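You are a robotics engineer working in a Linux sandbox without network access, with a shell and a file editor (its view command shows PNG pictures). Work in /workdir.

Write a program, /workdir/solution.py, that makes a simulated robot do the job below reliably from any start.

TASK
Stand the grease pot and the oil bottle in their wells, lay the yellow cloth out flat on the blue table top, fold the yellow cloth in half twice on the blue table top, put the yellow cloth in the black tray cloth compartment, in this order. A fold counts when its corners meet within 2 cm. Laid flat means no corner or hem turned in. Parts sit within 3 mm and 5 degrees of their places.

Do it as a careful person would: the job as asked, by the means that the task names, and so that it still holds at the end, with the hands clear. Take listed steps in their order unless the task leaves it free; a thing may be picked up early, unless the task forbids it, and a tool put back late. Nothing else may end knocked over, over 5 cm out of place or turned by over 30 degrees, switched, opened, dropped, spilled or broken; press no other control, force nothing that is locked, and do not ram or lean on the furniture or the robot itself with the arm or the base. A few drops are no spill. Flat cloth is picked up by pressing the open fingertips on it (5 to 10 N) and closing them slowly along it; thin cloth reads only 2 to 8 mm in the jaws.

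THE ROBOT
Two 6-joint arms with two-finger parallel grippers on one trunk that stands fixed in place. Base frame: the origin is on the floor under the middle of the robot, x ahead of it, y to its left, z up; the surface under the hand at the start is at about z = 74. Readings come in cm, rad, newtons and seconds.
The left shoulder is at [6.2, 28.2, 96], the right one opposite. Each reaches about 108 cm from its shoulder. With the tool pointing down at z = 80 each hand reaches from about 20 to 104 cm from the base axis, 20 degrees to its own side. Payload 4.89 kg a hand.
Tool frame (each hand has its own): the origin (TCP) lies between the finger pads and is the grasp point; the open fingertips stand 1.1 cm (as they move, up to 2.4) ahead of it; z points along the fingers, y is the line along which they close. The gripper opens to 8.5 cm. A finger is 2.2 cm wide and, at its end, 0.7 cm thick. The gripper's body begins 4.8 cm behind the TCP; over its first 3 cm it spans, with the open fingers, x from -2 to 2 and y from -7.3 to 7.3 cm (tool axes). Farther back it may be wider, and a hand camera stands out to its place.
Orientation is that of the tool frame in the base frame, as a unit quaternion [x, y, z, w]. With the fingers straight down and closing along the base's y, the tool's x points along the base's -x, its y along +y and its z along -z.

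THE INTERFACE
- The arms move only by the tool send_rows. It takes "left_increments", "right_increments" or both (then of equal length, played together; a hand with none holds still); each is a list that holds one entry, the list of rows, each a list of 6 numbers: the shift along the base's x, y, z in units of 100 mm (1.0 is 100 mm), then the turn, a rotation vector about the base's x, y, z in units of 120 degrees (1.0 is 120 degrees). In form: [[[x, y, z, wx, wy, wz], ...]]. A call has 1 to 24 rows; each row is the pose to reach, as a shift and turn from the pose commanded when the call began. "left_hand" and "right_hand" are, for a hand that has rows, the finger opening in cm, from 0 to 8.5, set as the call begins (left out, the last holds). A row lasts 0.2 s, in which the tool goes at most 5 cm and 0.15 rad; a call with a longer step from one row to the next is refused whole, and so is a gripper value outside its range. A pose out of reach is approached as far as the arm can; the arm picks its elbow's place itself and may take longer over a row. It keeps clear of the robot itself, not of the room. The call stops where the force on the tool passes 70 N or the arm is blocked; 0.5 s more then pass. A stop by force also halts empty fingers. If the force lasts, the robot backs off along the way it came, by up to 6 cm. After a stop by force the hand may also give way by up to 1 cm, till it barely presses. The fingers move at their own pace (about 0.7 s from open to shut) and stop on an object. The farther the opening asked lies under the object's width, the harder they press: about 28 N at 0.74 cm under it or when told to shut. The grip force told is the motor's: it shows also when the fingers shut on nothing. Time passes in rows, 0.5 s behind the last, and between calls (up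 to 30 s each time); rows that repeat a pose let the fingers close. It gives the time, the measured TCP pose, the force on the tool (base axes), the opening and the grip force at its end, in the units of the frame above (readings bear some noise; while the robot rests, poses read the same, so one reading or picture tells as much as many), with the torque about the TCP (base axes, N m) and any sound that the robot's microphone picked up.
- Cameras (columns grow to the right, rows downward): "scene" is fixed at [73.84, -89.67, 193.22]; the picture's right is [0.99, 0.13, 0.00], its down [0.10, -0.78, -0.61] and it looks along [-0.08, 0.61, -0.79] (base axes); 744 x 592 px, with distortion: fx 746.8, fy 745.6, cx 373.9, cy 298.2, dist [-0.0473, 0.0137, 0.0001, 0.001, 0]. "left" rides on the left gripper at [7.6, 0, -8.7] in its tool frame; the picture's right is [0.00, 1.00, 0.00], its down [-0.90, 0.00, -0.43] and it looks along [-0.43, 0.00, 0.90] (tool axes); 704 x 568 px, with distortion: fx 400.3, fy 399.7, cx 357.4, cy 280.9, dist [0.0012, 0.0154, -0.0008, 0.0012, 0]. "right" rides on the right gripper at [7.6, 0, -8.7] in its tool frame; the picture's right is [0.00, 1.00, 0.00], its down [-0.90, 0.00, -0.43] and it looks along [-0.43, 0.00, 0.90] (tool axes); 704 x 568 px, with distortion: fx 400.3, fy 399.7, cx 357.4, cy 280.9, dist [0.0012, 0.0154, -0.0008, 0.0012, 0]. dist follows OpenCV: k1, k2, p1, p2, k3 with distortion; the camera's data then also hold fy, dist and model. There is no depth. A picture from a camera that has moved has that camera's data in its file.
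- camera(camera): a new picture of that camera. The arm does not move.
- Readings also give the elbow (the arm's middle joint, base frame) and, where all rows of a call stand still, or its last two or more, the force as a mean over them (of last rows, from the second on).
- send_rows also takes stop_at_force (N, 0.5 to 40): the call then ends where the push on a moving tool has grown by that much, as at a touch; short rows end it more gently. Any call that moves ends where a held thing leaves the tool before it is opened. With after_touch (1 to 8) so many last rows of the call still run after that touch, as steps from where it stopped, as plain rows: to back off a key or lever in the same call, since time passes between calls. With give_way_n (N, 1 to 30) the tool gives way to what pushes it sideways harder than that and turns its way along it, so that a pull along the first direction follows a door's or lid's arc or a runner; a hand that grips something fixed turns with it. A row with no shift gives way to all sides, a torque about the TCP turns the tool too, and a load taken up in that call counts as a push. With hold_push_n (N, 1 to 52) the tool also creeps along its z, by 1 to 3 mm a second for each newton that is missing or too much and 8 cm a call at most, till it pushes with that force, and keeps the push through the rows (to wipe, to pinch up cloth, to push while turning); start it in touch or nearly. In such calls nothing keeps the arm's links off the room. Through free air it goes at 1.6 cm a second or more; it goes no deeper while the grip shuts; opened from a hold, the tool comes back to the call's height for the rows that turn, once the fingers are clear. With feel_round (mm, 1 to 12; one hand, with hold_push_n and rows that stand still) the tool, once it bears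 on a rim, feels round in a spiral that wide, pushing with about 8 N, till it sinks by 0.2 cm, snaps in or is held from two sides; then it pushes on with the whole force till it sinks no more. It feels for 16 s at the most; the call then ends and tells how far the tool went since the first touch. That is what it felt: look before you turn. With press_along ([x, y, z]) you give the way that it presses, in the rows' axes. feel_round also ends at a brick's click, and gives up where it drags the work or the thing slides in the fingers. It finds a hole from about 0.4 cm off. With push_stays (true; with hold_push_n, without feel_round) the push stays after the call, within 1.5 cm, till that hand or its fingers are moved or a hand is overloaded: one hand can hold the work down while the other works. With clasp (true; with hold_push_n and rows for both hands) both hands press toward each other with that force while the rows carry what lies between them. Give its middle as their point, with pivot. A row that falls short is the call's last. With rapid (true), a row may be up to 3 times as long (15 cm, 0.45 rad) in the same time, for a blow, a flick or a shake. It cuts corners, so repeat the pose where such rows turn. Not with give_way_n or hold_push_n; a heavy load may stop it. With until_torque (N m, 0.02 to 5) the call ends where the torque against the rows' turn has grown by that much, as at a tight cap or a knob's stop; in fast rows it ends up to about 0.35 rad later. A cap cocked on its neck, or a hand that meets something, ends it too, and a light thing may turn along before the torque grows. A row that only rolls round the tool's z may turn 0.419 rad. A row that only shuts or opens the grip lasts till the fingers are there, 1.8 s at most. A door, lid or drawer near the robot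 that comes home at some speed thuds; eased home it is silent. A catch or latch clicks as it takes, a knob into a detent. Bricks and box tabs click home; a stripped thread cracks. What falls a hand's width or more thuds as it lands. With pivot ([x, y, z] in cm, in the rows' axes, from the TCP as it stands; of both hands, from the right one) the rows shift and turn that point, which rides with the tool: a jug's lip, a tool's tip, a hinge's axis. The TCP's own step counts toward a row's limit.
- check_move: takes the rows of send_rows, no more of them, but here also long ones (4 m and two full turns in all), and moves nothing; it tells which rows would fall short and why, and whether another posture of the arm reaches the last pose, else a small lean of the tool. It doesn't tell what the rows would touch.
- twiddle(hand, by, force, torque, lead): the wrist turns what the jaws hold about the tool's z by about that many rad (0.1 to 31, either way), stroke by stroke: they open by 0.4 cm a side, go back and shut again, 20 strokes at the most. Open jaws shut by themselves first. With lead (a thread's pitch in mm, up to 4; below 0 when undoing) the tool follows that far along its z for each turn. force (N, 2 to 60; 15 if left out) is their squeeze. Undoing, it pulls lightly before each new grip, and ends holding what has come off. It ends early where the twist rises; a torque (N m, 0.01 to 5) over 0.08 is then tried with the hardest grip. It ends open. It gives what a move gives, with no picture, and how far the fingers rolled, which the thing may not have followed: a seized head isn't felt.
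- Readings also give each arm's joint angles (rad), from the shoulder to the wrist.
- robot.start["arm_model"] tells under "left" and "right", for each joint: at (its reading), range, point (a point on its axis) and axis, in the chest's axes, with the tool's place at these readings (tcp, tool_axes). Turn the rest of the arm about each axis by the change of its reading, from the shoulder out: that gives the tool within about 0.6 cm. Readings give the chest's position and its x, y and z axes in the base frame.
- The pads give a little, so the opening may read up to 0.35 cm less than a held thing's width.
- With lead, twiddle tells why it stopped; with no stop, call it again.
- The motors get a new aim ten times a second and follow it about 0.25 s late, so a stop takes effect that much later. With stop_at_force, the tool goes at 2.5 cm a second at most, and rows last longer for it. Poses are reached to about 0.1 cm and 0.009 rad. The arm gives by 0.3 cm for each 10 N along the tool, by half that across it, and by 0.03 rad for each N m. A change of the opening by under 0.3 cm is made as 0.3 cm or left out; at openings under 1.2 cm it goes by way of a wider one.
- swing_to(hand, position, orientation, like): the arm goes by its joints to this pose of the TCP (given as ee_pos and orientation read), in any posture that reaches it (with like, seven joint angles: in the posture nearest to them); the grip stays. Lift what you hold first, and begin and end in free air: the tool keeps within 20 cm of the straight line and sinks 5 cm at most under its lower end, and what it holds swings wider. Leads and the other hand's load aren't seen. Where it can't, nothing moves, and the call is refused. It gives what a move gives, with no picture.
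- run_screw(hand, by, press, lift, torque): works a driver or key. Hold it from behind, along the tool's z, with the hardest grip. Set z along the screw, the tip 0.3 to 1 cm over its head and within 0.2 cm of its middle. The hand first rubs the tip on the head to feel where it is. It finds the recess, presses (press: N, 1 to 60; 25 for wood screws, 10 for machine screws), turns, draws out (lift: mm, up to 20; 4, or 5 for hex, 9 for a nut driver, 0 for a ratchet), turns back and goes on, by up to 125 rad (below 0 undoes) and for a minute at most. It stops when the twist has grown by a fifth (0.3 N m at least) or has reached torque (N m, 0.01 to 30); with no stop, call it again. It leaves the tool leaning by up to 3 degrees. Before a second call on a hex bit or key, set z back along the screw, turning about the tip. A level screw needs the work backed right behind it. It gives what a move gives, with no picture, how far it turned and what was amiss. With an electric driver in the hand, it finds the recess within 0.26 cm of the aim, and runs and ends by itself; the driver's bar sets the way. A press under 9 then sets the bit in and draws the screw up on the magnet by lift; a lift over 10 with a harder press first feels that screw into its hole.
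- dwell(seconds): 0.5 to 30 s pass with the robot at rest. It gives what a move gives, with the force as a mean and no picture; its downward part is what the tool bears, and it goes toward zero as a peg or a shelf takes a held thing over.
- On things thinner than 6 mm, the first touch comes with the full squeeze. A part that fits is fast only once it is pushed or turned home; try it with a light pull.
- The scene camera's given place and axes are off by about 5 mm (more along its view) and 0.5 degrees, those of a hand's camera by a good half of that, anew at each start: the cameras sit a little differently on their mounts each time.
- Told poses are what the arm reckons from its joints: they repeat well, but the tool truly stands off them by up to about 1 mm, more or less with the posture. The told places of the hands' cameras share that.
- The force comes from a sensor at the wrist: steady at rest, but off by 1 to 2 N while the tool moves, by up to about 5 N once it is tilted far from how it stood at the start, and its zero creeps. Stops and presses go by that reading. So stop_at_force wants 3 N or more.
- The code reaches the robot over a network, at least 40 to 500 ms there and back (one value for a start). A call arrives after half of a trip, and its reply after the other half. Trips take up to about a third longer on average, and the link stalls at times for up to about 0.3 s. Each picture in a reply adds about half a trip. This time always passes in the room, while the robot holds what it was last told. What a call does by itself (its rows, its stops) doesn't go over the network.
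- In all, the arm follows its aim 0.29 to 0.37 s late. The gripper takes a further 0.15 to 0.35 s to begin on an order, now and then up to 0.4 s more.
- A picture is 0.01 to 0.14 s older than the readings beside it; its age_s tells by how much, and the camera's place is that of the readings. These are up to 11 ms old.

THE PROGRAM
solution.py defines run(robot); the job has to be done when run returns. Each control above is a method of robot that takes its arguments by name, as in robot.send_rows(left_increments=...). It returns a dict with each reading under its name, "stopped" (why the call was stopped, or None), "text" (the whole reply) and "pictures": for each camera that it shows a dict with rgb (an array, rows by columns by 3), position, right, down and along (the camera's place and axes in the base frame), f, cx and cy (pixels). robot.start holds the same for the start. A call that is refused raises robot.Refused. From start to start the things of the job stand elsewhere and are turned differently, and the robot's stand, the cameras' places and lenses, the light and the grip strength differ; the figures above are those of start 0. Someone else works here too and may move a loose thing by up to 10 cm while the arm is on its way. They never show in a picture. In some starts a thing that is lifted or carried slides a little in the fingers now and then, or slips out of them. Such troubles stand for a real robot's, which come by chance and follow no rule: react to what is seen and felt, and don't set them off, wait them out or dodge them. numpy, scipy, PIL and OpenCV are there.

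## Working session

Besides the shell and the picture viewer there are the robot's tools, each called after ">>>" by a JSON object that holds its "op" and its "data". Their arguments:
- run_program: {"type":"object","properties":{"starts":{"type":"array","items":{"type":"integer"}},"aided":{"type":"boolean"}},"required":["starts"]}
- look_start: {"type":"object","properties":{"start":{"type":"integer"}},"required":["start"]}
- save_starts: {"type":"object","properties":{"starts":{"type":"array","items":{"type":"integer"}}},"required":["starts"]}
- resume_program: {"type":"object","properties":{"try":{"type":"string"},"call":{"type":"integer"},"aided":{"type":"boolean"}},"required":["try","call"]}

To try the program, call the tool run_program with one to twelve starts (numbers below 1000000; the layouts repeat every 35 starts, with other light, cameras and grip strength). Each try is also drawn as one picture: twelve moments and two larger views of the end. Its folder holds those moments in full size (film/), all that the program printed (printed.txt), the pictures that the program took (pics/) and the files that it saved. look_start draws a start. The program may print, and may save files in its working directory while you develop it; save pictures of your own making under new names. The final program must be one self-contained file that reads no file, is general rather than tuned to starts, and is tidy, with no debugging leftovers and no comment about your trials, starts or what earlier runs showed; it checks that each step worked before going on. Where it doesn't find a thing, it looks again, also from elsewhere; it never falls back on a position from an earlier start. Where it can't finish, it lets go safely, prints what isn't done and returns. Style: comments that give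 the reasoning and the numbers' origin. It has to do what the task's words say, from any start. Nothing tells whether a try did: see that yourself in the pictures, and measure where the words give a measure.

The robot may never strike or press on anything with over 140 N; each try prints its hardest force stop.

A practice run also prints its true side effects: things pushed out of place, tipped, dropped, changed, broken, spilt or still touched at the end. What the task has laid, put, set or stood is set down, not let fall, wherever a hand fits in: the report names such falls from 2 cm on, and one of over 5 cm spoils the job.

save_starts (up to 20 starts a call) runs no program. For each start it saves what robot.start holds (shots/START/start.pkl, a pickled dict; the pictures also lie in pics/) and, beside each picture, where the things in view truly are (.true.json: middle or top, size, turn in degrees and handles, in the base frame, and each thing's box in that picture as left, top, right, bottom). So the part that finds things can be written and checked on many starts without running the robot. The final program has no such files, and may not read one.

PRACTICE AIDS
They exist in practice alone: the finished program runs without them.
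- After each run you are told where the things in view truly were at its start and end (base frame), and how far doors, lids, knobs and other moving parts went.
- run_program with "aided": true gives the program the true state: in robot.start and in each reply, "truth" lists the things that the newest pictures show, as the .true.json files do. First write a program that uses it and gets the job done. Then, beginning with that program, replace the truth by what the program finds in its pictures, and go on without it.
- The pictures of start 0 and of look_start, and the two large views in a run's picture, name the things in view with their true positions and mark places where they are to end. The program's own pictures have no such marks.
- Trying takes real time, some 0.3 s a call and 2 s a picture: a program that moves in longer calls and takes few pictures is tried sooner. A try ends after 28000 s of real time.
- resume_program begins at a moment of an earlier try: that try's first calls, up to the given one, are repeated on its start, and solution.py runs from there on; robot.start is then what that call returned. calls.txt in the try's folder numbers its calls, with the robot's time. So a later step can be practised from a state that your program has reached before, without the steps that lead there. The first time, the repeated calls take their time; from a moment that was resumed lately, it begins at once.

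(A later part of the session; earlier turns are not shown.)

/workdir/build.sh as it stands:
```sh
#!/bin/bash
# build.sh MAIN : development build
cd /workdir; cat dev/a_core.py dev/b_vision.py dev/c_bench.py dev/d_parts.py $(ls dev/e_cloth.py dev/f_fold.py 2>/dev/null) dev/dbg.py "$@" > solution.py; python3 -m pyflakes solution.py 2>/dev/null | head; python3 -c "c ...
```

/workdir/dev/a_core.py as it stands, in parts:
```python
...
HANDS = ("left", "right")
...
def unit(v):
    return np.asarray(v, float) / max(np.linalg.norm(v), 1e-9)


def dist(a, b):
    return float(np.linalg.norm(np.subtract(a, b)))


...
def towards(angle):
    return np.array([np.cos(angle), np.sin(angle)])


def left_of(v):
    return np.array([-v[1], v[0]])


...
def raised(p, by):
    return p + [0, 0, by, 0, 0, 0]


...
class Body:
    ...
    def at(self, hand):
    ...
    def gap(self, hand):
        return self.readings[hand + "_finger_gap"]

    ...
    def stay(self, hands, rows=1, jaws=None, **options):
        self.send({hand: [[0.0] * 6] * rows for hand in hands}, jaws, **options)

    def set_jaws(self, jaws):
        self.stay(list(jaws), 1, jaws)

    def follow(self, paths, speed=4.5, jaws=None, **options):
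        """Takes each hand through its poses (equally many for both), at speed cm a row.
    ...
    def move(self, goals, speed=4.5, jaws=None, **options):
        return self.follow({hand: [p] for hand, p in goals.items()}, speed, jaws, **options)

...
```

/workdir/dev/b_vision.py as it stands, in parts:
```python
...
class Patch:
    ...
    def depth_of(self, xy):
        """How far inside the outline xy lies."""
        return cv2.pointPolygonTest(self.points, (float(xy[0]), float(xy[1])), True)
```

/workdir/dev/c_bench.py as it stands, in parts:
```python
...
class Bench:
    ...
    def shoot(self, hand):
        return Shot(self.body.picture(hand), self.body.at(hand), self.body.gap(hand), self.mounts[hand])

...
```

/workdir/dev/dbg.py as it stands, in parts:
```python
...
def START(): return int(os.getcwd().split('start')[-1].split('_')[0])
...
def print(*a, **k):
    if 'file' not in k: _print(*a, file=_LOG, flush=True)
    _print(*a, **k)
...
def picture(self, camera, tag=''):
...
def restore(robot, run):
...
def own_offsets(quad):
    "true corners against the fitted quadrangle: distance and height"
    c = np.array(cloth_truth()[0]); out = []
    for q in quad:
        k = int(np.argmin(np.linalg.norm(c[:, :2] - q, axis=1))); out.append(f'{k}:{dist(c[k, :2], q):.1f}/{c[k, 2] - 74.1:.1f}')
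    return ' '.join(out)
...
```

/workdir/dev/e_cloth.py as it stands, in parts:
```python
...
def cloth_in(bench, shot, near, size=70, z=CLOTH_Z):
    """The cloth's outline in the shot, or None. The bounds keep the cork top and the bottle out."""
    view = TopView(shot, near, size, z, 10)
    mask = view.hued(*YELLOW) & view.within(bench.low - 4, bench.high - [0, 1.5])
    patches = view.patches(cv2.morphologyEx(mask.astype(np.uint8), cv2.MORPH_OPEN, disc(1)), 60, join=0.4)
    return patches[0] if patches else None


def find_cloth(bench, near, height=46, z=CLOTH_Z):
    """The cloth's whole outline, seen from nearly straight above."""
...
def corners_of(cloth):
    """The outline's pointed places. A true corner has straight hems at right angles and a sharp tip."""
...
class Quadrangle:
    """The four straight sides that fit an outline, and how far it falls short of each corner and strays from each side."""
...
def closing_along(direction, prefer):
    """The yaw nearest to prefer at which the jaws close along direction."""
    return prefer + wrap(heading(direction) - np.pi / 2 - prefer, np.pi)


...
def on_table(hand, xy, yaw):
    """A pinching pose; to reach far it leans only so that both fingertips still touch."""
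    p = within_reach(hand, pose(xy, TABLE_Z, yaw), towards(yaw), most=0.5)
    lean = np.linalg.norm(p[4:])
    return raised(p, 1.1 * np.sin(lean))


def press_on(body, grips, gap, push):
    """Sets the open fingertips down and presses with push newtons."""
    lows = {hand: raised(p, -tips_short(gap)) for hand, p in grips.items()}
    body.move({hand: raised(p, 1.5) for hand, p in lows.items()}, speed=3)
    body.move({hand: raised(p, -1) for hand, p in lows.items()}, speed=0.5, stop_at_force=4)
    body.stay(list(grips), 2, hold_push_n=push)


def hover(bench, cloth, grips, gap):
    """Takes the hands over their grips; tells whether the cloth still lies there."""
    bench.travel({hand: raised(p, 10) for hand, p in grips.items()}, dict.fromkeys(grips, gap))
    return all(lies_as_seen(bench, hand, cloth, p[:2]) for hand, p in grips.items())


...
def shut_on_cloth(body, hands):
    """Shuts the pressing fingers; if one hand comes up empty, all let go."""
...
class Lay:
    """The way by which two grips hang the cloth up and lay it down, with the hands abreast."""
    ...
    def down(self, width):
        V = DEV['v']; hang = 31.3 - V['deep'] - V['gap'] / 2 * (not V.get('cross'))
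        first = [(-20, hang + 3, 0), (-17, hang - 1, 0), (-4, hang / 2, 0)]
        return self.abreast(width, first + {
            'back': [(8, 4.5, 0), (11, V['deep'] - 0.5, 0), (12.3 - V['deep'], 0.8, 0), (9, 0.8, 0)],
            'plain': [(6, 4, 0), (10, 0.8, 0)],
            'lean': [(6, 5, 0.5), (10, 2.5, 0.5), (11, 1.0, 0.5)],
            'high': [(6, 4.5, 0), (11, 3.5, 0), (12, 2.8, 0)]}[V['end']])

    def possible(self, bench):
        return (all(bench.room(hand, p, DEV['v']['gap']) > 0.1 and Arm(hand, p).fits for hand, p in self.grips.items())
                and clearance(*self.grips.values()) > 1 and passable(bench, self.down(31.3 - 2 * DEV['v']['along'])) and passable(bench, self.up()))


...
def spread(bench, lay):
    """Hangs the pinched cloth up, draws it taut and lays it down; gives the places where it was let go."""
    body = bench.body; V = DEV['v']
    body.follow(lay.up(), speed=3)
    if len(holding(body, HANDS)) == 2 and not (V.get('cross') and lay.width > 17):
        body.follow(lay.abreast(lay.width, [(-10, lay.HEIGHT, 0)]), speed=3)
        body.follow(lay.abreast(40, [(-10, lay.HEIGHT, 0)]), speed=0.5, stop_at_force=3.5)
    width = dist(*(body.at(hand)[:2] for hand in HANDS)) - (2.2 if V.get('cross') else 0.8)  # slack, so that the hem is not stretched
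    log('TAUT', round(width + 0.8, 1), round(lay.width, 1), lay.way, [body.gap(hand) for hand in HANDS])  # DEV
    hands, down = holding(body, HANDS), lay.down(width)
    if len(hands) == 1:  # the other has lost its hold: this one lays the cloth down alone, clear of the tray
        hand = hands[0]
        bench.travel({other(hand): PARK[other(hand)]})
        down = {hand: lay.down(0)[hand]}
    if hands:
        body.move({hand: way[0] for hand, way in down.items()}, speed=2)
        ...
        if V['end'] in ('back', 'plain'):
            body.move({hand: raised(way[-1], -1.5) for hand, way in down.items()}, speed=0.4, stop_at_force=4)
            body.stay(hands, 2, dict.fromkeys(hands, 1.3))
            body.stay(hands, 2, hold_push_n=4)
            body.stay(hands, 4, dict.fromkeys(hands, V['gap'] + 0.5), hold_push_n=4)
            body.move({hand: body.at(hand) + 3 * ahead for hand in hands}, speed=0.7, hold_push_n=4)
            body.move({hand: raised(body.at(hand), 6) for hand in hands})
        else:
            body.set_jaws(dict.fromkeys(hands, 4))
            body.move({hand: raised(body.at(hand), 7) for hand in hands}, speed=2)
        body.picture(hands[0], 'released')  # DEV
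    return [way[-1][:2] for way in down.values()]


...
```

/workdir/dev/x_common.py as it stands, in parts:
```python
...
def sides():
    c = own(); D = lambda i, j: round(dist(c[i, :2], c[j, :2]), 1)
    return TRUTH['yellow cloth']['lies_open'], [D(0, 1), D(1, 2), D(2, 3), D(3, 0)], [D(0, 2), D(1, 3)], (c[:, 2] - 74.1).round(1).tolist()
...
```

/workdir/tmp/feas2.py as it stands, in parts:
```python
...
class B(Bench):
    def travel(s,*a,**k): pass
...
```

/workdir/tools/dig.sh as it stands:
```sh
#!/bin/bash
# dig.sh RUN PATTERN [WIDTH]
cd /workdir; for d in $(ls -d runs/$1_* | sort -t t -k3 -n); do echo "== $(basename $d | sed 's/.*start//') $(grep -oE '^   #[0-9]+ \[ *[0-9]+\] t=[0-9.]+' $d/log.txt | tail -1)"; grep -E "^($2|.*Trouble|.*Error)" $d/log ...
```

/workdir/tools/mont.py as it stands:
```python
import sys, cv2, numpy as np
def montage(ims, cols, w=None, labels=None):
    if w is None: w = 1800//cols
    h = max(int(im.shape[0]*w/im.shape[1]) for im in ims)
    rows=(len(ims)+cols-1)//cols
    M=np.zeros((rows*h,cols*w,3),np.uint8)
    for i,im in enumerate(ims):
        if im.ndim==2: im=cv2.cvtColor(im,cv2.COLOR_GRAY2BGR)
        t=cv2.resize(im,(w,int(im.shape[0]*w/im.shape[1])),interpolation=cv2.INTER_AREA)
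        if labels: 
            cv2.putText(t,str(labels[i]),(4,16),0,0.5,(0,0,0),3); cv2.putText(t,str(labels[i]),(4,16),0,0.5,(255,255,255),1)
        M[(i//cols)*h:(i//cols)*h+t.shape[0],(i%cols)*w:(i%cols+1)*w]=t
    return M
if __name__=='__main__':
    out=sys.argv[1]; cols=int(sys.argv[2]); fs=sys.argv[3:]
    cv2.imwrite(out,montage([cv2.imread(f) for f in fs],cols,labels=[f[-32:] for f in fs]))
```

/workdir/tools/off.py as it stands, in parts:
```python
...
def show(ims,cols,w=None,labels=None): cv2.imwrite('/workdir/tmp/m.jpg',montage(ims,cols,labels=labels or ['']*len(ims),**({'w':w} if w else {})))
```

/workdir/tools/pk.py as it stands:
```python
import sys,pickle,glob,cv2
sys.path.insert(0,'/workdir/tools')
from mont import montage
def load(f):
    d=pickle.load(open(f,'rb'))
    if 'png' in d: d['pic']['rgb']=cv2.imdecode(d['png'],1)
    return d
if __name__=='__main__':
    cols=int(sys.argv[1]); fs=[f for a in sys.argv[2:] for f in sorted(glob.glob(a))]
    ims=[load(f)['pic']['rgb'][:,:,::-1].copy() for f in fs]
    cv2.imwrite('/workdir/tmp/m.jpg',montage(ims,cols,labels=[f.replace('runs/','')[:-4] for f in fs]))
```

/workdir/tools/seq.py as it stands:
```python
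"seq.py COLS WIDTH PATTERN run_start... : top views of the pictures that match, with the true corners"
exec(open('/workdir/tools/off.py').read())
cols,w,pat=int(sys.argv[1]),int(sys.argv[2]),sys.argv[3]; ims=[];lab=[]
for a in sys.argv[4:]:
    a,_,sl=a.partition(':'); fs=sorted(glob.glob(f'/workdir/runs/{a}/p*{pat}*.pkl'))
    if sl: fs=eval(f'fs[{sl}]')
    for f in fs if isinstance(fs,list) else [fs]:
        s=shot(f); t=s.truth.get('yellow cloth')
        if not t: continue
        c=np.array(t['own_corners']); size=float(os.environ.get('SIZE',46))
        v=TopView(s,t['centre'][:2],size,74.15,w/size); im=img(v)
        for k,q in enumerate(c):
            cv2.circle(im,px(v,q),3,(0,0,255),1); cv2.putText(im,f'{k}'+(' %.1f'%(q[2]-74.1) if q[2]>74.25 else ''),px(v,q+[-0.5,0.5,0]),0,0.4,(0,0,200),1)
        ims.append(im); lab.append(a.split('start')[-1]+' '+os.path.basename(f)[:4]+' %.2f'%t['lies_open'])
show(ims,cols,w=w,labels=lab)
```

View /workdir/tmp/m.jpg

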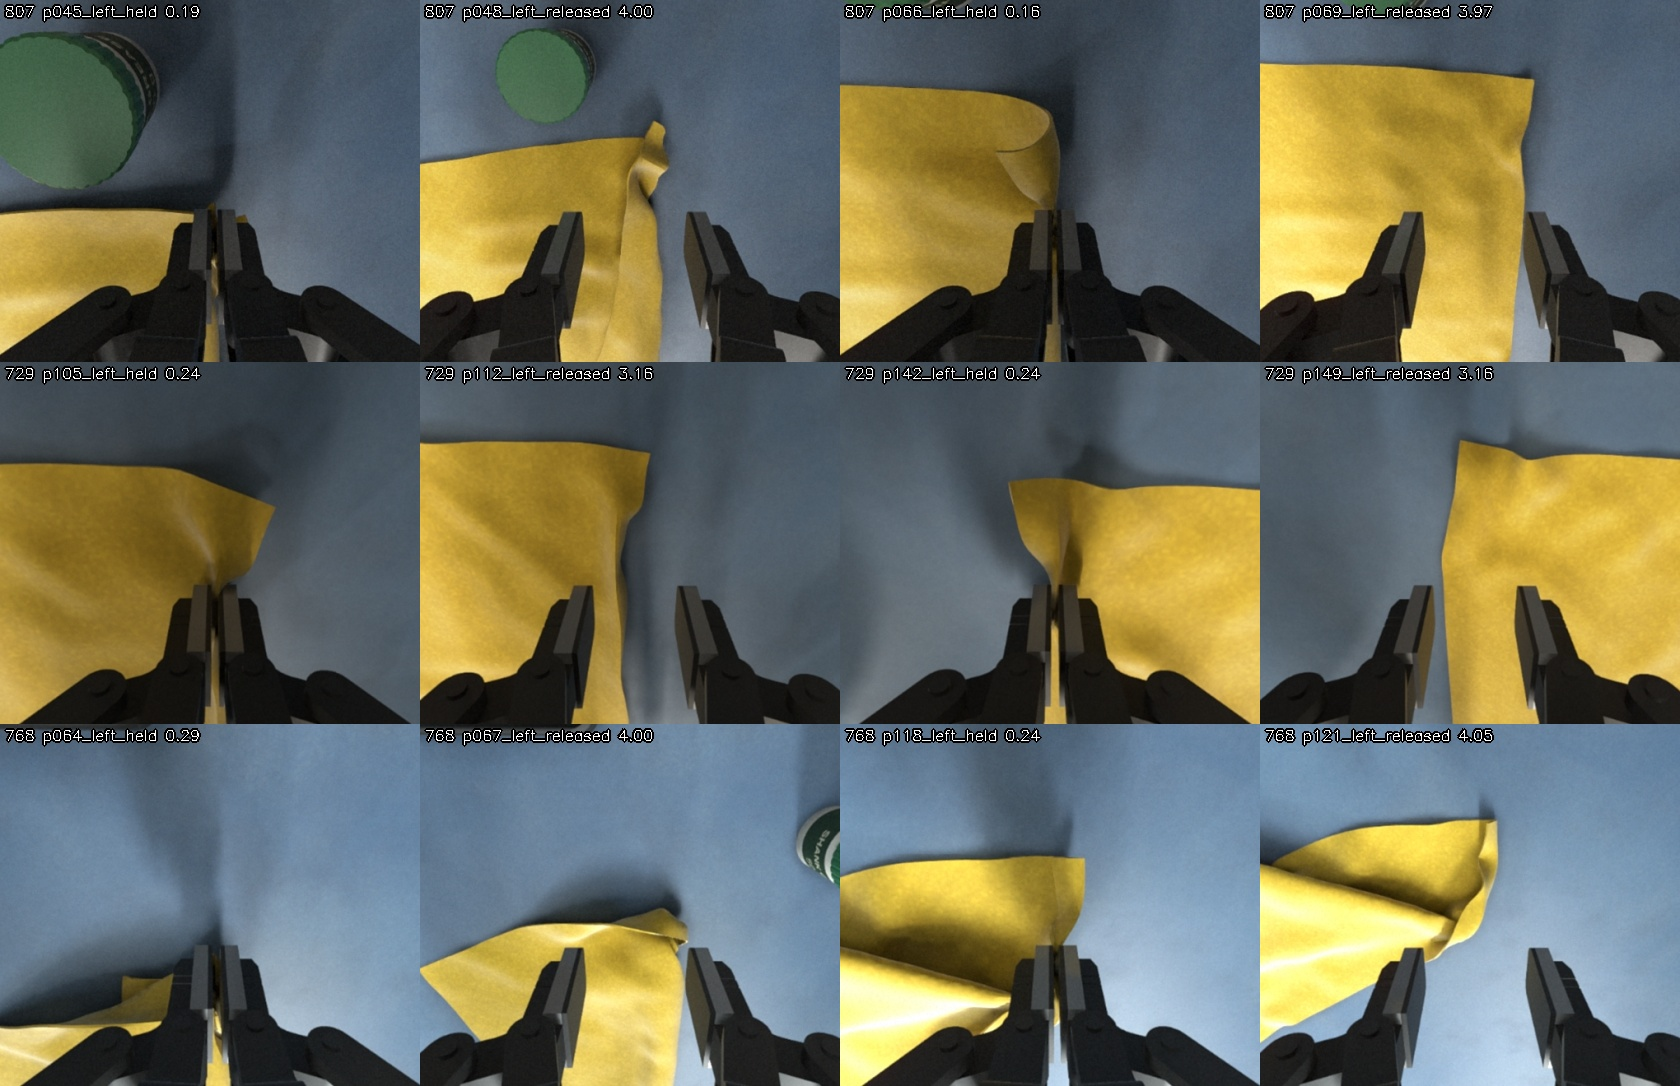

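```bash
cd /workdir; cat > dev/r4.py <<'EOF'
def own(): return np.array(TRUTH['yellow cloth']['own_corners'])
SETS = [(1.3, 2.6, 0), (1.3, 2.6, 1), (1.7, 2.6, 0), (1.0, 3.5, 0), (1.0, 3.5, 1), (1.6, 3.5, 0), (2.1, 3.5, 0), (0.3, 4.5, 0), (0.3, 4.5, 1), (0.0, 6.0, 1)]
def run(robot):
    bench = restore(robot, f'030_start{START()}'); body = bench.body; res = {s: [] for s in SETS}
    cloth = find_cloth(bench, np.array([59, -12.])); n = 0
    for share in (0.5, 0.3, 0.7, 0.15, 0.85, 0.4, 0.6, 0.22, 0.78, 0.5):
        for k in range(4):
            c = own()[:, :2]; m = c.mean(0); a, b = c[k], c[(k + 1) % 4]; xy = a + share * (b - a)
            inw = left_of(unit(b - a)); inw *= np.sign(inw @ (m - xy))
            s = deep, gap, slow = SETS[n % len(SETS)]; n += 3 if n % 30 != 27 else 4
            hand = 'right'; yaw = closing_along(inw, 0.5)
            bench.travel({hand: raised(on_table(hand, xy + deep * inw, yaw), 9)}, {hand: gap})
            seen = cloth_in(bench, bench.shoot(hand), xy, 20)
            ts = np.linspace(-3, 3, 121); inside = [t for t in ts if seen.depth_of(xy + 1.8 * towards(yaw) * 0 + t * inw) > 0]
            edge = inside[0] if inside else 0
            g = {hand: on_table(hand, xy + (edge + deep) * inw, yaw)}
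            press_on(body, g, gap, 6)
            if slow:
                for w in np.linspace(gap, 1.3, int(np.ceil((gap - 1.3) / 0.7)) + 1)[1:]: body.stay([hand], 2, {hand: w}, hold_push_n=6)
            body.set_jaws({hand: 0}); body.move({hand: raised(body.at(hand), 0.3)}); body.stay([hand], 3)
            res[s].append(body.gap(hand)); body.picture(hand, f'pinch_{deep}_{gap}_{slow}')
            body.move({hand: raised(g[hand], -1)}, speed=0.4, stop_at_force=4); body.stay([hand], 2, {hand: 1.3}); body.stay([hand], 2, hold_push_n=4)
            body.stay([hand], 4, {hand: gap + 0.3}, hold_push_n=4); body.move({hand: raised(body.at(hand), 9)}); body.picture(hand, 'after')
    for s in SETS: print(s, res[s])
EOF
./build.sh dev/r4.py
```

```text
(no output)
```

>>> {"op": "resume_program", "data": {"try": "030_start807", "call": 83, "aided": true}}

```text
start 807: the program ran to its end; ended at 1134 s after 675 calls; force stops 0; side effects: none; picture: runs/033_start807/film.png
truly, at the start (base frame, cm): grease pot middle [66.8, 8.3, 76.7], turned 87.0 degrees; oil bottle middle [67.5, 16.1, 78.2], turned 106.0 degrees; yellow cloth middle [50.1, -7.8, 75.9], its own corners [[59.5, -8.3, 74.1], [49.8, -6.9, 74.1], [48.3, 2.7, 75.3], [47.6, -21.0, 74.1]], 27% lying open; blue table top top [54.8, -1.3, 74.0], turned 90.0 degrees; black tray cloth compartment top [42.0, 22.2, 74.4], turned 90.0 degrees; thumb nut middle [64.0, -48.5, 76.3], turned -90.0 degrees; copper choke middle [56.5, -48.5, 75.8], turned -90.0 degrees; black tray middle [38.8, 22.2, 75.5], turned -90.0 degrees; thumb nut middle [64.0, -54.5, 76.3], turned -90.0 degrees; copper choke middle [49.5, -48.5, 75.8], turned -90.0 degrees; motor brush middle [56.5, -54.7, 75.7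], turned -90.0 degrees
truly, at the end (base frame, cm): grease pot middle [67.1, 10.0, 76.7], turned 81.0 degrees; oil bottle middle [67.5, 16.1, 78.2], turned 106.0 degrees; yellow cloth middle [59.6, -14.1, 74.3], its own corners [[71.7, -31.9, 75.4], [76.8, -1.2, 75.0], [47.4, 4.0, 74.5], [42.0, -26.9, 74.1]], 92% lying open; black tray cloth compartment top [42.0, 22.2, 74.4], turned 90.0 degrees; thumb nut middle [64.0, -48.5, 76.3], turned -90.0 degrees; motor parts board middle [57.0, -58.0, 75.3], turned -90.0 degrees; red tape gun middle [40.2, 54.4, 76.9], turned 10.0 degrees
(1.3, 2.6, 0) [0.19, 0.19, 0.19, 0.26]
(1.3, 2.6, 1) [0.26, 0.29, 0.29, 0.29]
(1.7, 2.6, 0) [0.19, 0.19, 0.19, 0.19]
(1.0, 3.5, 0) [0.26, 0.26, 0.26, 0.19]
(1.0, 3.5, 1) [0.19, 0.29, 0.19, 0.29]
(1.6, 3.5, 0) [0.26, 0.19, 0.26, 0.19]
(2.1, 3.5, 0) [0.19, 0.19, 0.26, 0.19]
(0.3, 4.5, 0) [0.26, 0.19, 0.19, 0.19]
(0.3, 4.5, 1) [0.29, 0.26, 0.0, 0.19]
(0.0, 6.0, 1) [0.26, 0.29, 0.19, 0.29]
```

```bash
cd /workdir; cat > tmp/pp3.py <<'EOF'
exec(open('/workdir/tools/off.py').read())
fs=sorted(glob.glob('/workdir/runs/033_start807/p*pinch_*.pkl'),key=lambda f:(f.split('pinch_')[1],f)); ims=[];lab=[]
for f in fs:
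    d=load(f); im=np.asarray(d['pic']['rgb'])[:,:,::-1]
    ims.append(im[200:460,250:470].copy()); lab.append(f.split('pinch_')[1][:-4]+' %.2f'%d['reply']['right_finger_gap'])
show(ims,8,w=210,labels=lab)
EOF
python3 tmp/pp3.py
```

```text
(no output)
```

View /workdir/tmp/m.jpg

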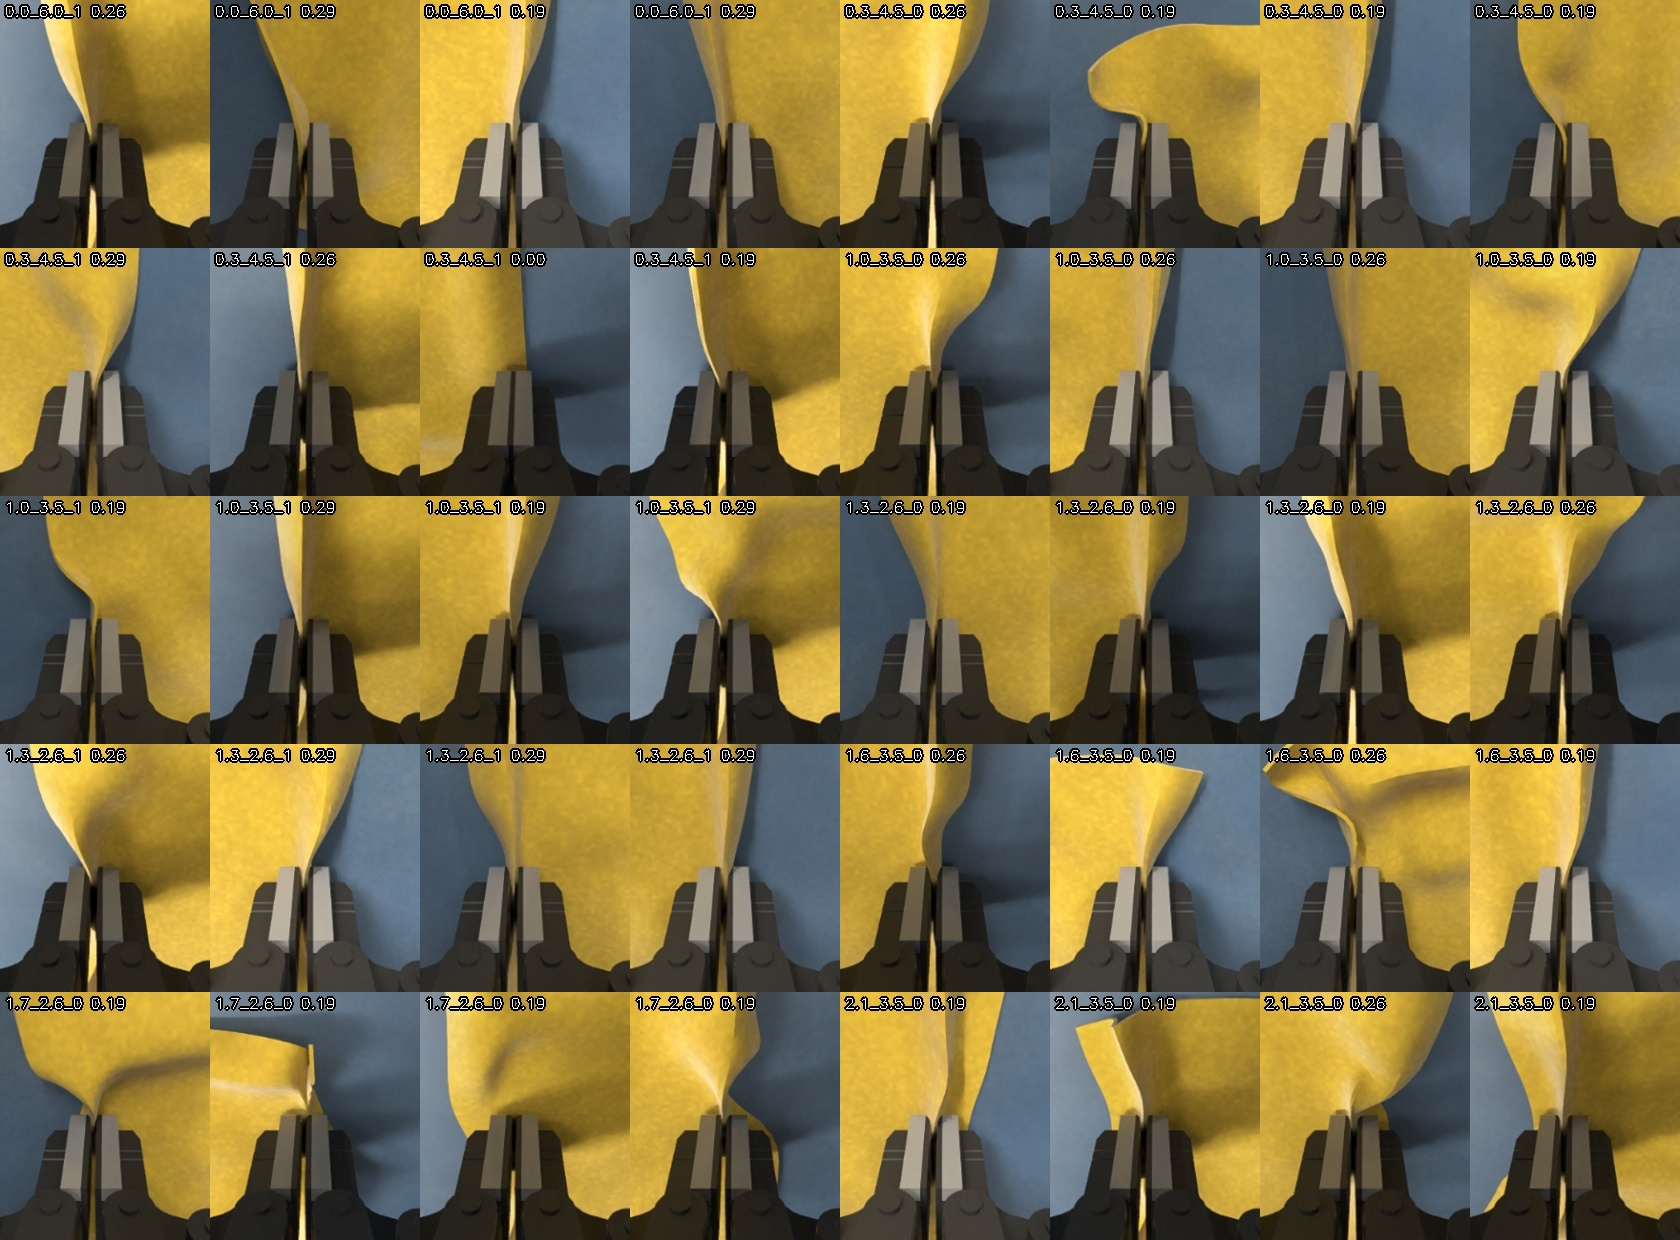

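```bash
cd /workdir; SIZE=44 python3 tools/seq.py 6 280 find_cloth 030_start729::6 030_start678::6 030_start530::6 030_start642::6 030_start602::6; tools/dig.sh 030 'PAIR|TAUT' 110 | awk '/^==/{p=($2==729||$2==678||$2==530||$2==642||$2==602); n=0} p&&n++<7'
```

```text
== 530    #208 [ 1263] t=413.4
PAIR 3.14 [([58.4, -3.5], 4.9, '2:7.9'), ([67.2, -20.1], 12.0, '3:4.2')] -0.5
TAUT 16.3 13.6 -1.0 [0.41, 0.24]
PAIR -0.68 [([67.2, -8.8], 0.7, '1:0.3'), ([51.2, -33.9], 1.0, '3:0.1')] 0.6
TAUT 34.0 18.5 1.0 [0.0, 0.24]
PAIR 1.28 [([52.9, -22.9], 2.8, '1:2.7'), ([80.9, -23.9], 5.2, '3:1.0')] 1.6
TAUT 25.1 22.9 1.0 [0.36, 0.24]
== 602    #131 [  772] t=259.6
PAIR 1.56 [([69.6, -22.7], 1.1, '3:0.3'), ([72.6, -3.0], 8.5, '2:6.7')] 0.2
TAUT 17.5 12.1 -1.0 [0.29, 0.19]
PAIR -0.54 [([54.9, -0.4], 1.2, '2:0.2'), ([58.3, -28.1], 1.6, '3:0.2')] -0.1
TAUT 19.7 17.8 -1.0 [0.19, 0.29]
PAIR -0.4 [([84.7, -6.1], 1.1, '1:0.1'), ([77.5, -33.1], 1.8, '0:0.3')] 0.3
TAUT 18.4 17.9 1.0 [0.24, 0.24]
== 642    #124 [  643] t=218.5
PAIR 1.45 [([61.6, -17.2], 1.6, '3:1.1'), ([68.2, 2.4], 7.6, '2:2.8')] 0.3
TAUT 17.6 14.1 -1.0 [0.28, 0.21]
PAIR -0.43 [([34.7, -33.6], 1.0, '3:4.5'), ([37.8, -9.0], 1.4, '2:0.1')] 0.1
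TAUT 15.3 14.9 -1.0 [0.21, 0.35]
PAIR -0.59 [([71.6, -1.5], 0.9, '1:0.4'), ([42.3, -4.2], 1.6, '2:0.1')] 1.5
TAUT 22.4 21.2 -1.0 [0.21, 0.21]
== 678    #101 [  564] t=207.7
PAIR 2.39 [([66.1, -28.7], 3.9, '3:0.1'), ([71.5, -8.2], 8.1, '2:3.8')] 0.3
TAUT 21.2 13.0 -1.0 [0.23, 0.21]
PAIR 0.04 [([78.2, -6.6], 1.1, '1:0.2'), ([46.5, -9.6], 3.3, '2:7.9')] 1.5
TAUT 25.8 22.4 -1.0 [0.23, 0.23]
PAIR -0.38 [([50.8, -34.7], 1.0, '2:3.6'), ([50.6, -4.5], 2.1, '1:1.8')] -0.0
PAIR -0.46 [([51.3, -34.9], 1.2, '2:3.7'), ([51.1, -4.2], 2.0, '1:2.0')] -0.0
== 729    #150 [  763] t=278.2
PAIR 1.44 [([46.9, -12.7], 2.0, '3:1.1'), ([49.9, 7.9], 6.0, '2:5.5')] 0.1
PAIR 1.65 [([46.6, -12.8], 2.6, '3:1.2'), ([54.2, 7.2], 5.8, '2:0.8')] 0.4
TAUT 18.7 14.2 -1.0 [0.19, 0.19]
PAIR -0.54 [([74.2, -18.1], 0.8, '0:0.1'), ([52.8, 3.5], 1.8, '1:0.3')] -0.8
PAIR -0.73 [([53.6, 3.9], 1.2, '1:0.4'), ([48.3, -26.5], 1.5, '3:3.1')] 0.2
PAIR -0.72 [([73.7, -18.8], 1.0, '0:0.1'), ([53.4, 4.2], 1.1, '1:0.2')] -0.7
```

View /workdir/tmp/m.jpg

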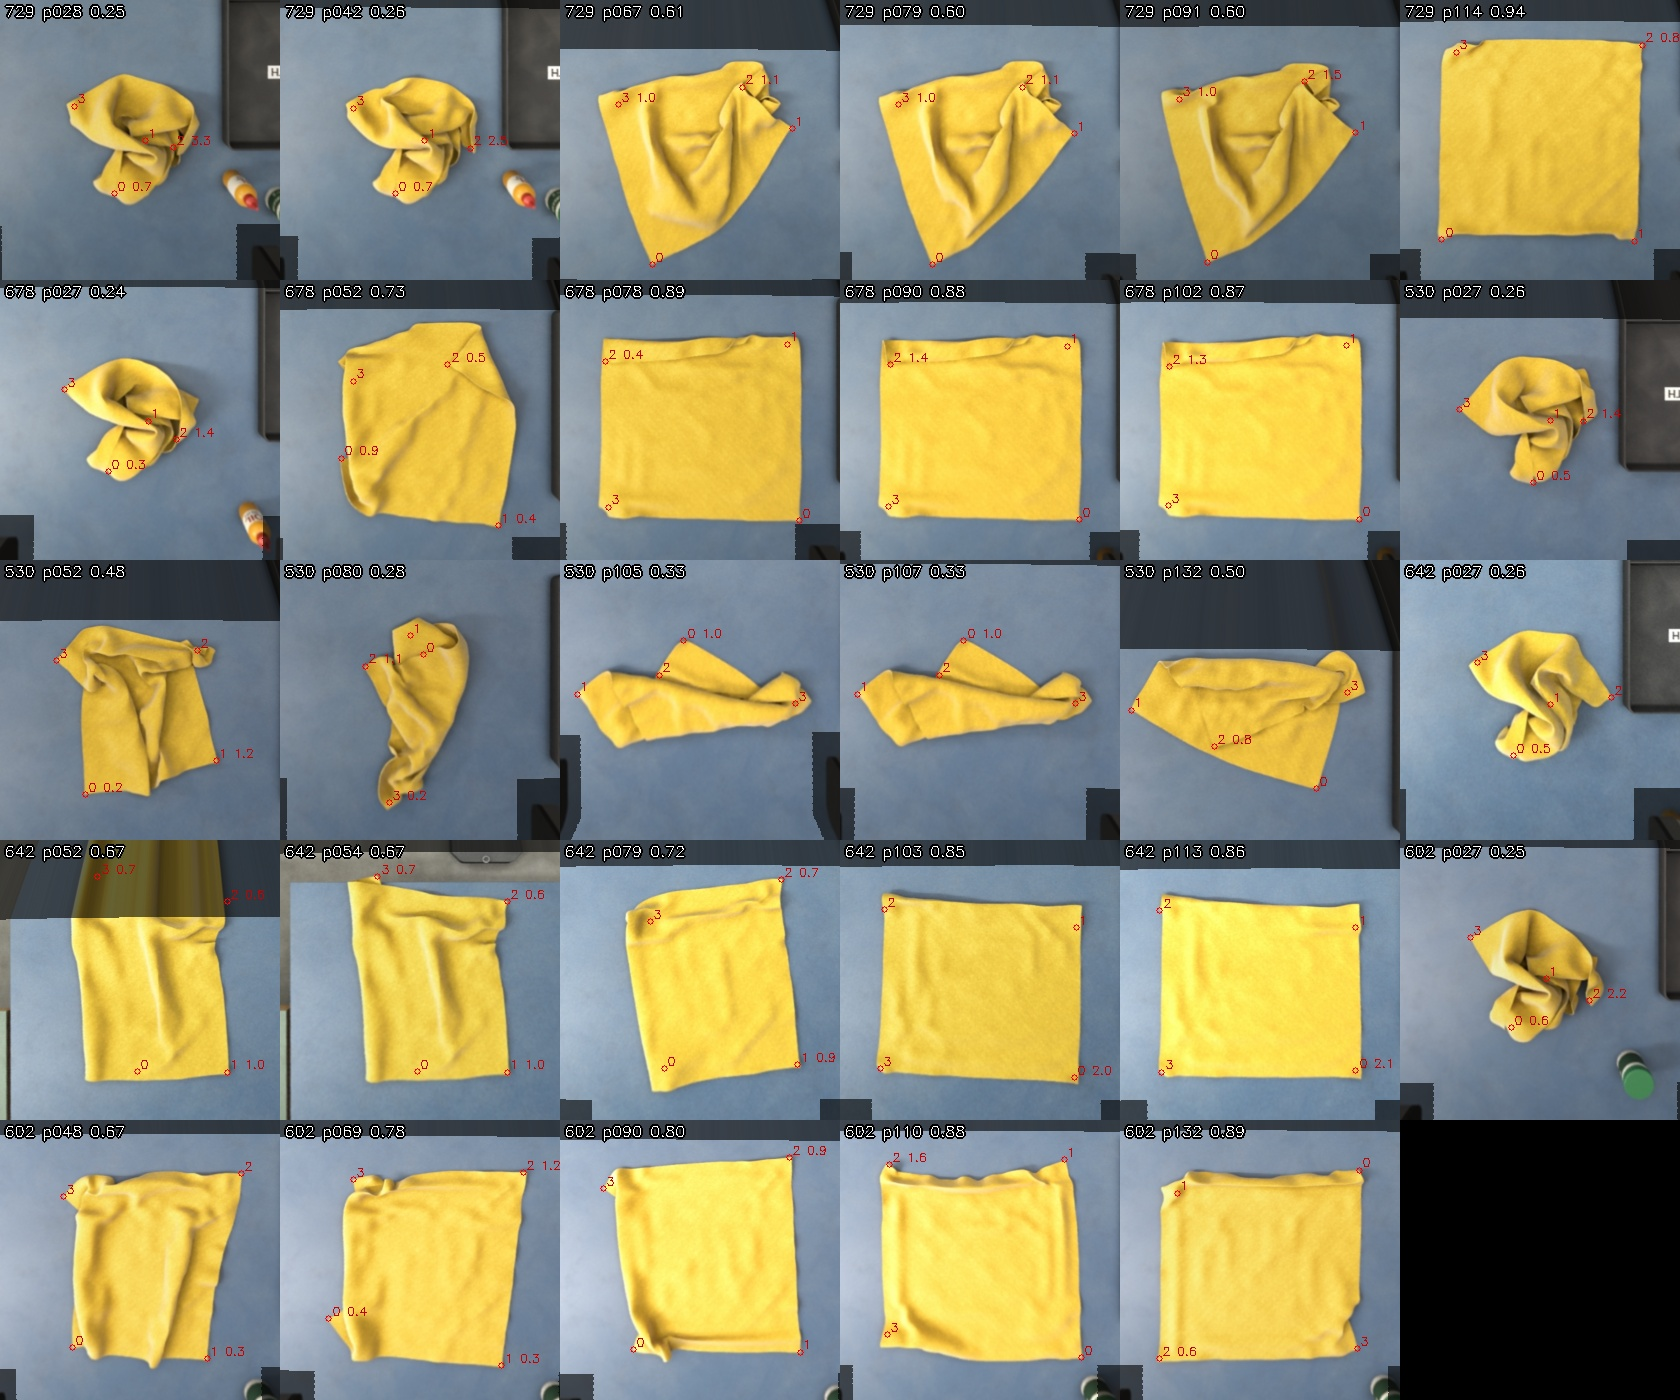

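```bash
cd /workdir; python3 - <<'EOF'
s=open('dev/e_cloth.py').read()
s=s.replace("""            'lean': [(6, 5, 0.5), (10, 2.5, 0.5), (11, 1.0, 0.5)],
""","""            'lean': [(6, 5, 0.5), (10, 2.5, 0.5), (11, 1.0, 0.5)],
            'flat': [(4, 7, -0.6), (10, 3, -0.9), (13, 1.6, -0.9)],
            'higher': [(6, 7, 0), (11, 5, 0), (12, 4.5, 0)],
""")
s=s.replace("first = [(-20, hang + 3, 0), (-17, hang - 1, 0), (-4, hang / 2, 0)]","first = [(-20, hang + 3, 0), (-17, hang - 1, 0), (-4, hang / 2, -0.3 * (V['end'] == 'flat'))]")
s=s.replace("and not (V.get('cross') and lay.width > 17):","and not V.get('slack'):").replace("(2.2 if V.get('cross') else 0.8)","(V['slack'] - 1 if V.get('slack') else 0.8)")
s=s.replace("""            body.set_jaws(dict.fromkeys(hands, 4))
            body.move({hand: raised(body.at(hand), 7) for hand in hands}, speed=2)
""","""            body.set_jaws(dict.fromkeys(hands, 2 if V['end'] == 'flat' else 4))
            body.follow({hand: [raised(body.at(hand), z) + 3 * ahead for z in (0.5, 6)] for hand in hands}, speed=2)
""")
open('dev/e_cloth.py','w').write(s)
open('dev/r5.py','w').write('''def V(along, flip, end, **k): return {**dict(along=along, deep=1.3, gap=2.8, flip=flip, end=end, slack=0.3), **k}
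VAR = [V(5, 1, 'flat'), V(5, 0, 'high'), V(5, 0, 'plain'), V(7.5, 0, 'plain'), V(7.5, 1, 'high'), V(1.3, 1, 'high'), V(5, 0, 'flat'), V(5, 1, 'higher'), V(3, 1, 'flat'), V(7.5, 1, 'flat')]
def own(): return np.array(TRUTH['yellow cloth']['own_corners'])
def run(robot):
    n = int(open('/workdir/tmp/counter').read()); open('/workdir/tmp/counter', 'w').write(str(n + 1)); v = DEV['v'] = VAR[n]
    bench = restore(robot, f'030_start{START()}'); body = bench.body
    cloth = find_cloth(bench, np.array([59, -12.])); c = own()[:, :2]
    pair = [min(corners_of(cloth), key=lambda q: dist(q.tip, c[k])) for k in (1, 0)]
    styles = list(itertools.product((-1, 0, 1), (0,)))
    lay = [l for l in sorted((Lay(bench, cloth, pair, both) for both in itertools.product(styles, repeat=2)), key=lambda l: l.cost) if l.possible(bench)][0]
    hover(bench, cloth, lay.grips, v['gap']); press_on(body, lay.grips, v['gap'], 6)
    if not shut_on_cloth(body, HANDS): print('empty'); return
    spread(bench, lay); cloth = find_cloth(bench, np.array([59, -12.])); q = Quadrangle(cloth)
    print(n, list(v.values()), round(cloth.area), q.sides.round(1), q.missing.round(1), q.dents.round(1), own_offsets(q.corners))
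''')
EOF
echo 0 > tmp/counter; ./build.sh dev/r5.py; grep -n "PIC right find_cloth" runs/030_start807/log.txt | cut -c1-60
```

```text
30:   #28 PIC right find_cloth-lay_flat ([[59.5, -8.3, 74.1]
56:   #50 PIC right find_cloth-lay_flat ([[51.0, -29.4, 74.1
81:   #71 PIC right find_cloth-lay_flat ([[74.2, -27.4, 75.6
97:   #83 PIC right find_cloth-lay_flat ([[73.8, -28.1, 75.5
```

>>> {"op": "resume_program", "data": {"try": "030_start807", "call": 50, "aided": true}}

```text
start 807: the program crashed; ended at 94 s after 3 calls; force stops 0; side effects: none; picture: runs/034_start807/film.png
truly, at the start (base frame, cm): grease pot middle [66.8, 8.3, 76.7], turned 87.0 degrees; oil bottle middle [67.5, 16.1, 78.2], turned 106.0 degrees; yellow cloth middle [50.1, -7.8, 75.9], its own corners [[59.5, -8.3, 74.1], [49.8, -6.9, 74.1], [48.3, 2.7, 75.3], [47.6, -21.0, 74.1]], 27% lying open; blue table top top [54.8, -1.3, 74.0], turned 90.0 degrees; black tray cloth compartment top [42.0, 22.2, 74.4], turned 90.0 degrees; thumb nut middle [64.0, -48.5, 76.3], turned -90.0 degrees; copper choke middle [56.5, -48.5, 75.8], turned -90.0 degrees; black tray middle [38.8, 22.2, 75.5], turned -90.0 degrees; thumb nut middle [64.0, -54.5, 76.3], turned -90.0 degrees; copper choke middle [49.5, -48.5, 75.8], turned -90.0 degrees; motor brush middle [56.5, -54.7, 75.7], turned -90.0 degrees
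truly, at the end (base frame, cm): grease pot middle [66.8, 8.3, 76.7], turned 87.0 degrees; oil bottle middle [67.5, 16.1, 78.2], turned 106.0 degrees; yellow cloth middle [62.3, -12.4, 74.3], its own corners [[51.0, -29.4, 74.1], [45.2, -0.4, 74.1], [72.3, 5.3, 75.5], [65.9, -22.8, 74.2]], 80% lying open; blue table top top [54.8, -1.3, 74.0], turned 90.0 degrees; black tray cloth compartment top [42.0, 22.2, 74.4], turned 90.0 degrees; red tape gun middle [40.2, 54.4, 76.9], turned 10.0 degrees
Traceback (most recent call last):
  File "solution.py", line 1371, in run
    lay = [l for l in sorted((Lay(bench, cloth, pair, both) for both in itertools.product(styles, repeat=2)), key=lambda l: l.cost) if l.possible(bench)][0]
          ~~~~~~~~~~~~~~~~~~~~~~~~~~~~~~~~~~~~~~~~~~~~~~~~~~~~~~~~~~~~~~~~~~~~~~~~~~~~~~~~~~~~~~~~~~~~~~~~~~~~~~~~~~~~~~~~~~~~~~~~~~~~~~~~~~~~~~~~~~~~~~~^^^
IndexError: list index out of range
```

>>> {"op": "resume_program", "data": {"try": "030_start807", "call": 50, "aided": true}}

```text
start 807: the program ran to its end; ended at 107 s after 11 calls; force stops 0; side effects: kit cloth is still touched; picture: runs/035_start807/film.png
truly, at the start (base frame, cm): grease pot middle [66.8, 8.3, 76.7], turned 87.0 degrees; oil bottle middle [67.5, 16.1, 78.2], turned 106.0 degrees; yellow cloth middle [50.1, -7.8, 75.9], its own corners [[59.5, -8.3, 74.1], [49.8, -6.9, 74.1], [48.3, 2.7, 75.3], [47.6, -21.0, 74.1]], 27% lying open; blue table top top [54.8, -1.3, 74.0], turned 90.0 degrees; black tray cloth compartment top [42.0, 22.2, 74.4], turned 90.0 degrees; thumb nut middle [64.0, -48.5, 76.3], turned -90.0 degrees; copper choke middle [56.5, -48.5, 75.8], turned -90.0 degrees; black tray middle [38.8, 22.2, 75.5], turned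 -90.0 degrees; thumb nut middle [64.0, -54.5, 76.3], turned -90.0 degrees; copper choke middle [49.5, -48.5, 75.8], turned -90.0 degrees; motor brush middle [56.5, -54.7, 75.7], turned -90.0 degrees
truly, at the end (base frame, cm): grease pot middle [66.8, 8.3, 76.7], turned 87.0 degrees; oil bottle middle [67.5, 16.1, 78.2], turned 106.0 degrees; yellow cloth middle [62.0, -12.7, 74.3], its own corners [[50.5, -30.4, 74.1], [45.1, -0.3, 74.1], [73.5, 5.1, 75.9], [65.0, -23.0, 74.2]], 80% lying open; blue table top top [54.8, -1.3, 74.0], turned 90.0 degrees; black tray cloth compartment top [42.0, 22.2, 74.4], turned 90.0 degrees; thumb nut middle [64.0, -48.5, 76.3], turned -90.0 degrees; black tray middle [38.8, 22.2, 75.5], turned -90.0 degrees; motor parts board middle [57.0, -58.0, 75.3], turned -90.0 degrees
empty
```

>>> {"op": "resume_program", "data": {"try": "030_start807", "call": 50, "aided": true}}

```text
start 807: the program ran to its end; ended at 113 s after 13 calls; force stops 0; side effects: kit cloth is still touched; picture: runs/036_start807/film.png
truly, at the start (base frame, cm): grease pot middle [66.8, 8.3, 76.7], turned 87.0 degrees; oil bottle middle [67.5, 16.1, 78.2], turned 106.0 degrees; yellow cloth middle [50.1, -7.8, 75.9], its own corners [[59.5, -8.3, 74.1], [49.8, -6.9, 74.1], [48.3, 2.7, 75.3], [47.6, -21.0, 74.1]], 27% lying open; blue table top top [54.8, -1.3, 74.0], turned 90.0 degrees; black tray cloth compartment top [42.0, 22.2, 74.4], turned 90.0 degrees; thumb nut middle [64.0, -48.5, 76.3], turned -90.0 degrees; copper choke middle [56.5, -48.5, 75.8], turned -90.0 degrees; black tray middle [38.8, 22.2, 75.5], turned -90.0 degrees; thumb nut middle [64.0, -54.5, 76.3], turned -90.0 degrees; copper choke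 middle [49.5, -48.5, 75.8], turned -90.0 degrees; motor brush middle [56.5, -54.7, 75.7], turned -90.0 degrees
truly, at the end (base frame, cm): grease pot middle [66.8, 8.3, 76.7], turned 87.0 degrees; oil bottle middle [67.5, 16.1, 78.2], turned 106.0 degrees; yellow cloth middle [62.1, -12.6, 74.3], its own corners [[50.5, -30.3, 74.1], [45.4, -0.3, 74.1], [73.7, 5.0, 75.9], [65.1, -23.0, 74.2]], 79% lying open; blue table top top [54.8, -1.3, 74.0], turned 90.0 degrees; black tray cloth compartment top [42.0, 22.2, 74.4], turned 90.0 degrees; thumb nut middle [64.0, -48.5, 76.3], turned -90.0 degrees; black tray middle [38.8, 22.2, 75.5], turned -90.0 degrees; motor parts board middle [57.0, -58.0, 75.3], turned -90.0 degrees
empty
```

>>> {"op": "resume_program", "data": {"try": "030_start807", "call": 50, "aided": true}}

```text
start 807: the program ran to its end; ended at 113 s after 13 calls; force stops 0; side effects: kit cloth is still touched; picture: runs/037_start807/film.png
truly, at the start (base frame, cm): grease pot middle [66.8, 8.3, 76.7], turned 87.0 degrees; oil bottle middle [67.5, 16.1, 78.2], turned 106.0 degrees; yellow cloth middle [50.1, -7.8, 75.9], its own corners [[59.5, -8.3, 74.1], [49.8, -6.9, 74.1], [48.3, 2.7, 75.3], [47.6, -21.0, 74.1]], 27% lying open; blue table top top [54.8, -1.3, 74.0], turned 90.0 degrees; black tray cloth compartment top [42.0, 22.2, 74.4], turned 90.0 degrees; thumb nut middle [64.0, -48.5, 76.3], turned -90.0 degrees; copper choke middle [56.5, -48.5, 75.8], turned -90.0 degrees; black tray middle [38.8, 22.2, 75.5], turned -90.0 degrees; thumb nut middle [64.0, -54.5, 76.3], turned -90.0 degrees; copper choke middle [49.5, -48.5, 75.8], turned -90.0 degrees; motor brush middle [56.5, -54.7, 75.7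], turned -90.0 degrees
truly, at the end (base frame, cm): grease pot middle [66.8, 8.3, 76.7], turned 87.0 degrees; oil bottle middle [67.5, 16.1, 78.2], turned 106.0 degrees; yellow cloth middle [62.0, -12.6, 74.3], its own corners [[50.5, -29.6, 74.1], [45.1, -0.3, 74.1], [73.4, 5.1, 76.0], [65.0, -23.0, 74.2]], 79% lying open; blue table top top [54.8, -1.3, 74.0], turned 90.0 degrees; black tray cloth compartment top [42.0, 22.2, 74.4], turned 90.0 degrees; thumb nut middle [64.0, -48.5, 76.3], turned -90.0 degrees; black tray middle [38.8, 22.2, 75.5], turned -90.0 degrees; motor parts board middle [57.0, -58.0, 75.3], turned -90.0 degrees
empty
```

>>> {"op": "resume_program", "data": {"try": "030_start807", "call": 50, "aided": true}}

```text
start 807: the program ran to its end; ended at 113 s after 13 calls; force stops 0; side effects: kit cloth is still touched; picture: runs/038_start807/film.png
truly, at the start (base frame, cm): grease pot middle [66.8, 8.3, 76.7], turned 87.0 degrees; oil bottle middle [67.5, 16.1, 78.2], turned 106.0 degrees; yellow cloth middle [50.1, -7.8, 75.9], its own corners [[59.5, -8.3, 74.1], [49.8, -6.9, 74.1], [48.3, 2.7, 75.3], [47.6, -21.0, 74.1]], 27% lying open; blue table top top [54.8, -1.3, 74.0], turned 90.0 degrees; black tray cloth compartment top [42.0, 22.2, 74.4], turned 90.0 degrees; thumb nut middle [64.0, -48.5, 76.3], turned -90.0 degrees; copper choke middle [56.5, -48.5, 75.8], turned -90.0 degrees; black tray middle [38.8, 22.2, 75.5], turned -90.0 degrees; thumb nut middle [64.0, -54.5, 76.3], turned -90.0 degrees; copper choke middle [49.5, -48.5, 75.8], turned -90.0 degrees; motor brush middle [56.5, -54.7, 75.7], turned -90.0 degrees
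truly, at the end (base frame, cm): grease pot middle [66.8, 8.3, 76.7], turned 87.0 degrees; oil bottle middle [67.5, 16.1, 78.2], turned 106.0 degrees; yellow cloth middle [62.1, -12.6, 74.3], its own corners [[50.4, -29.8, 74.1], [45.3, -0.3, 74.1], [73.3, 5.1, 76.0], [65.1, -22.9, 74.2]], 79% lying open; blue table top top [54.8, -1.3, 74.0], turned 90.0 degrees; black tray cloth compartment top [42.0, 22.2, 74.4], turned 90.0 degrees; thumb nut middle [64.0, -48.5, 76.3], turned -90.0 degrees; black tray middle [38.8, 22.2, 75.5], turned -90.0 degrees; motor parts board middle [57.0, -58.0, 75.3], turned -90.0 degrees
empty
```

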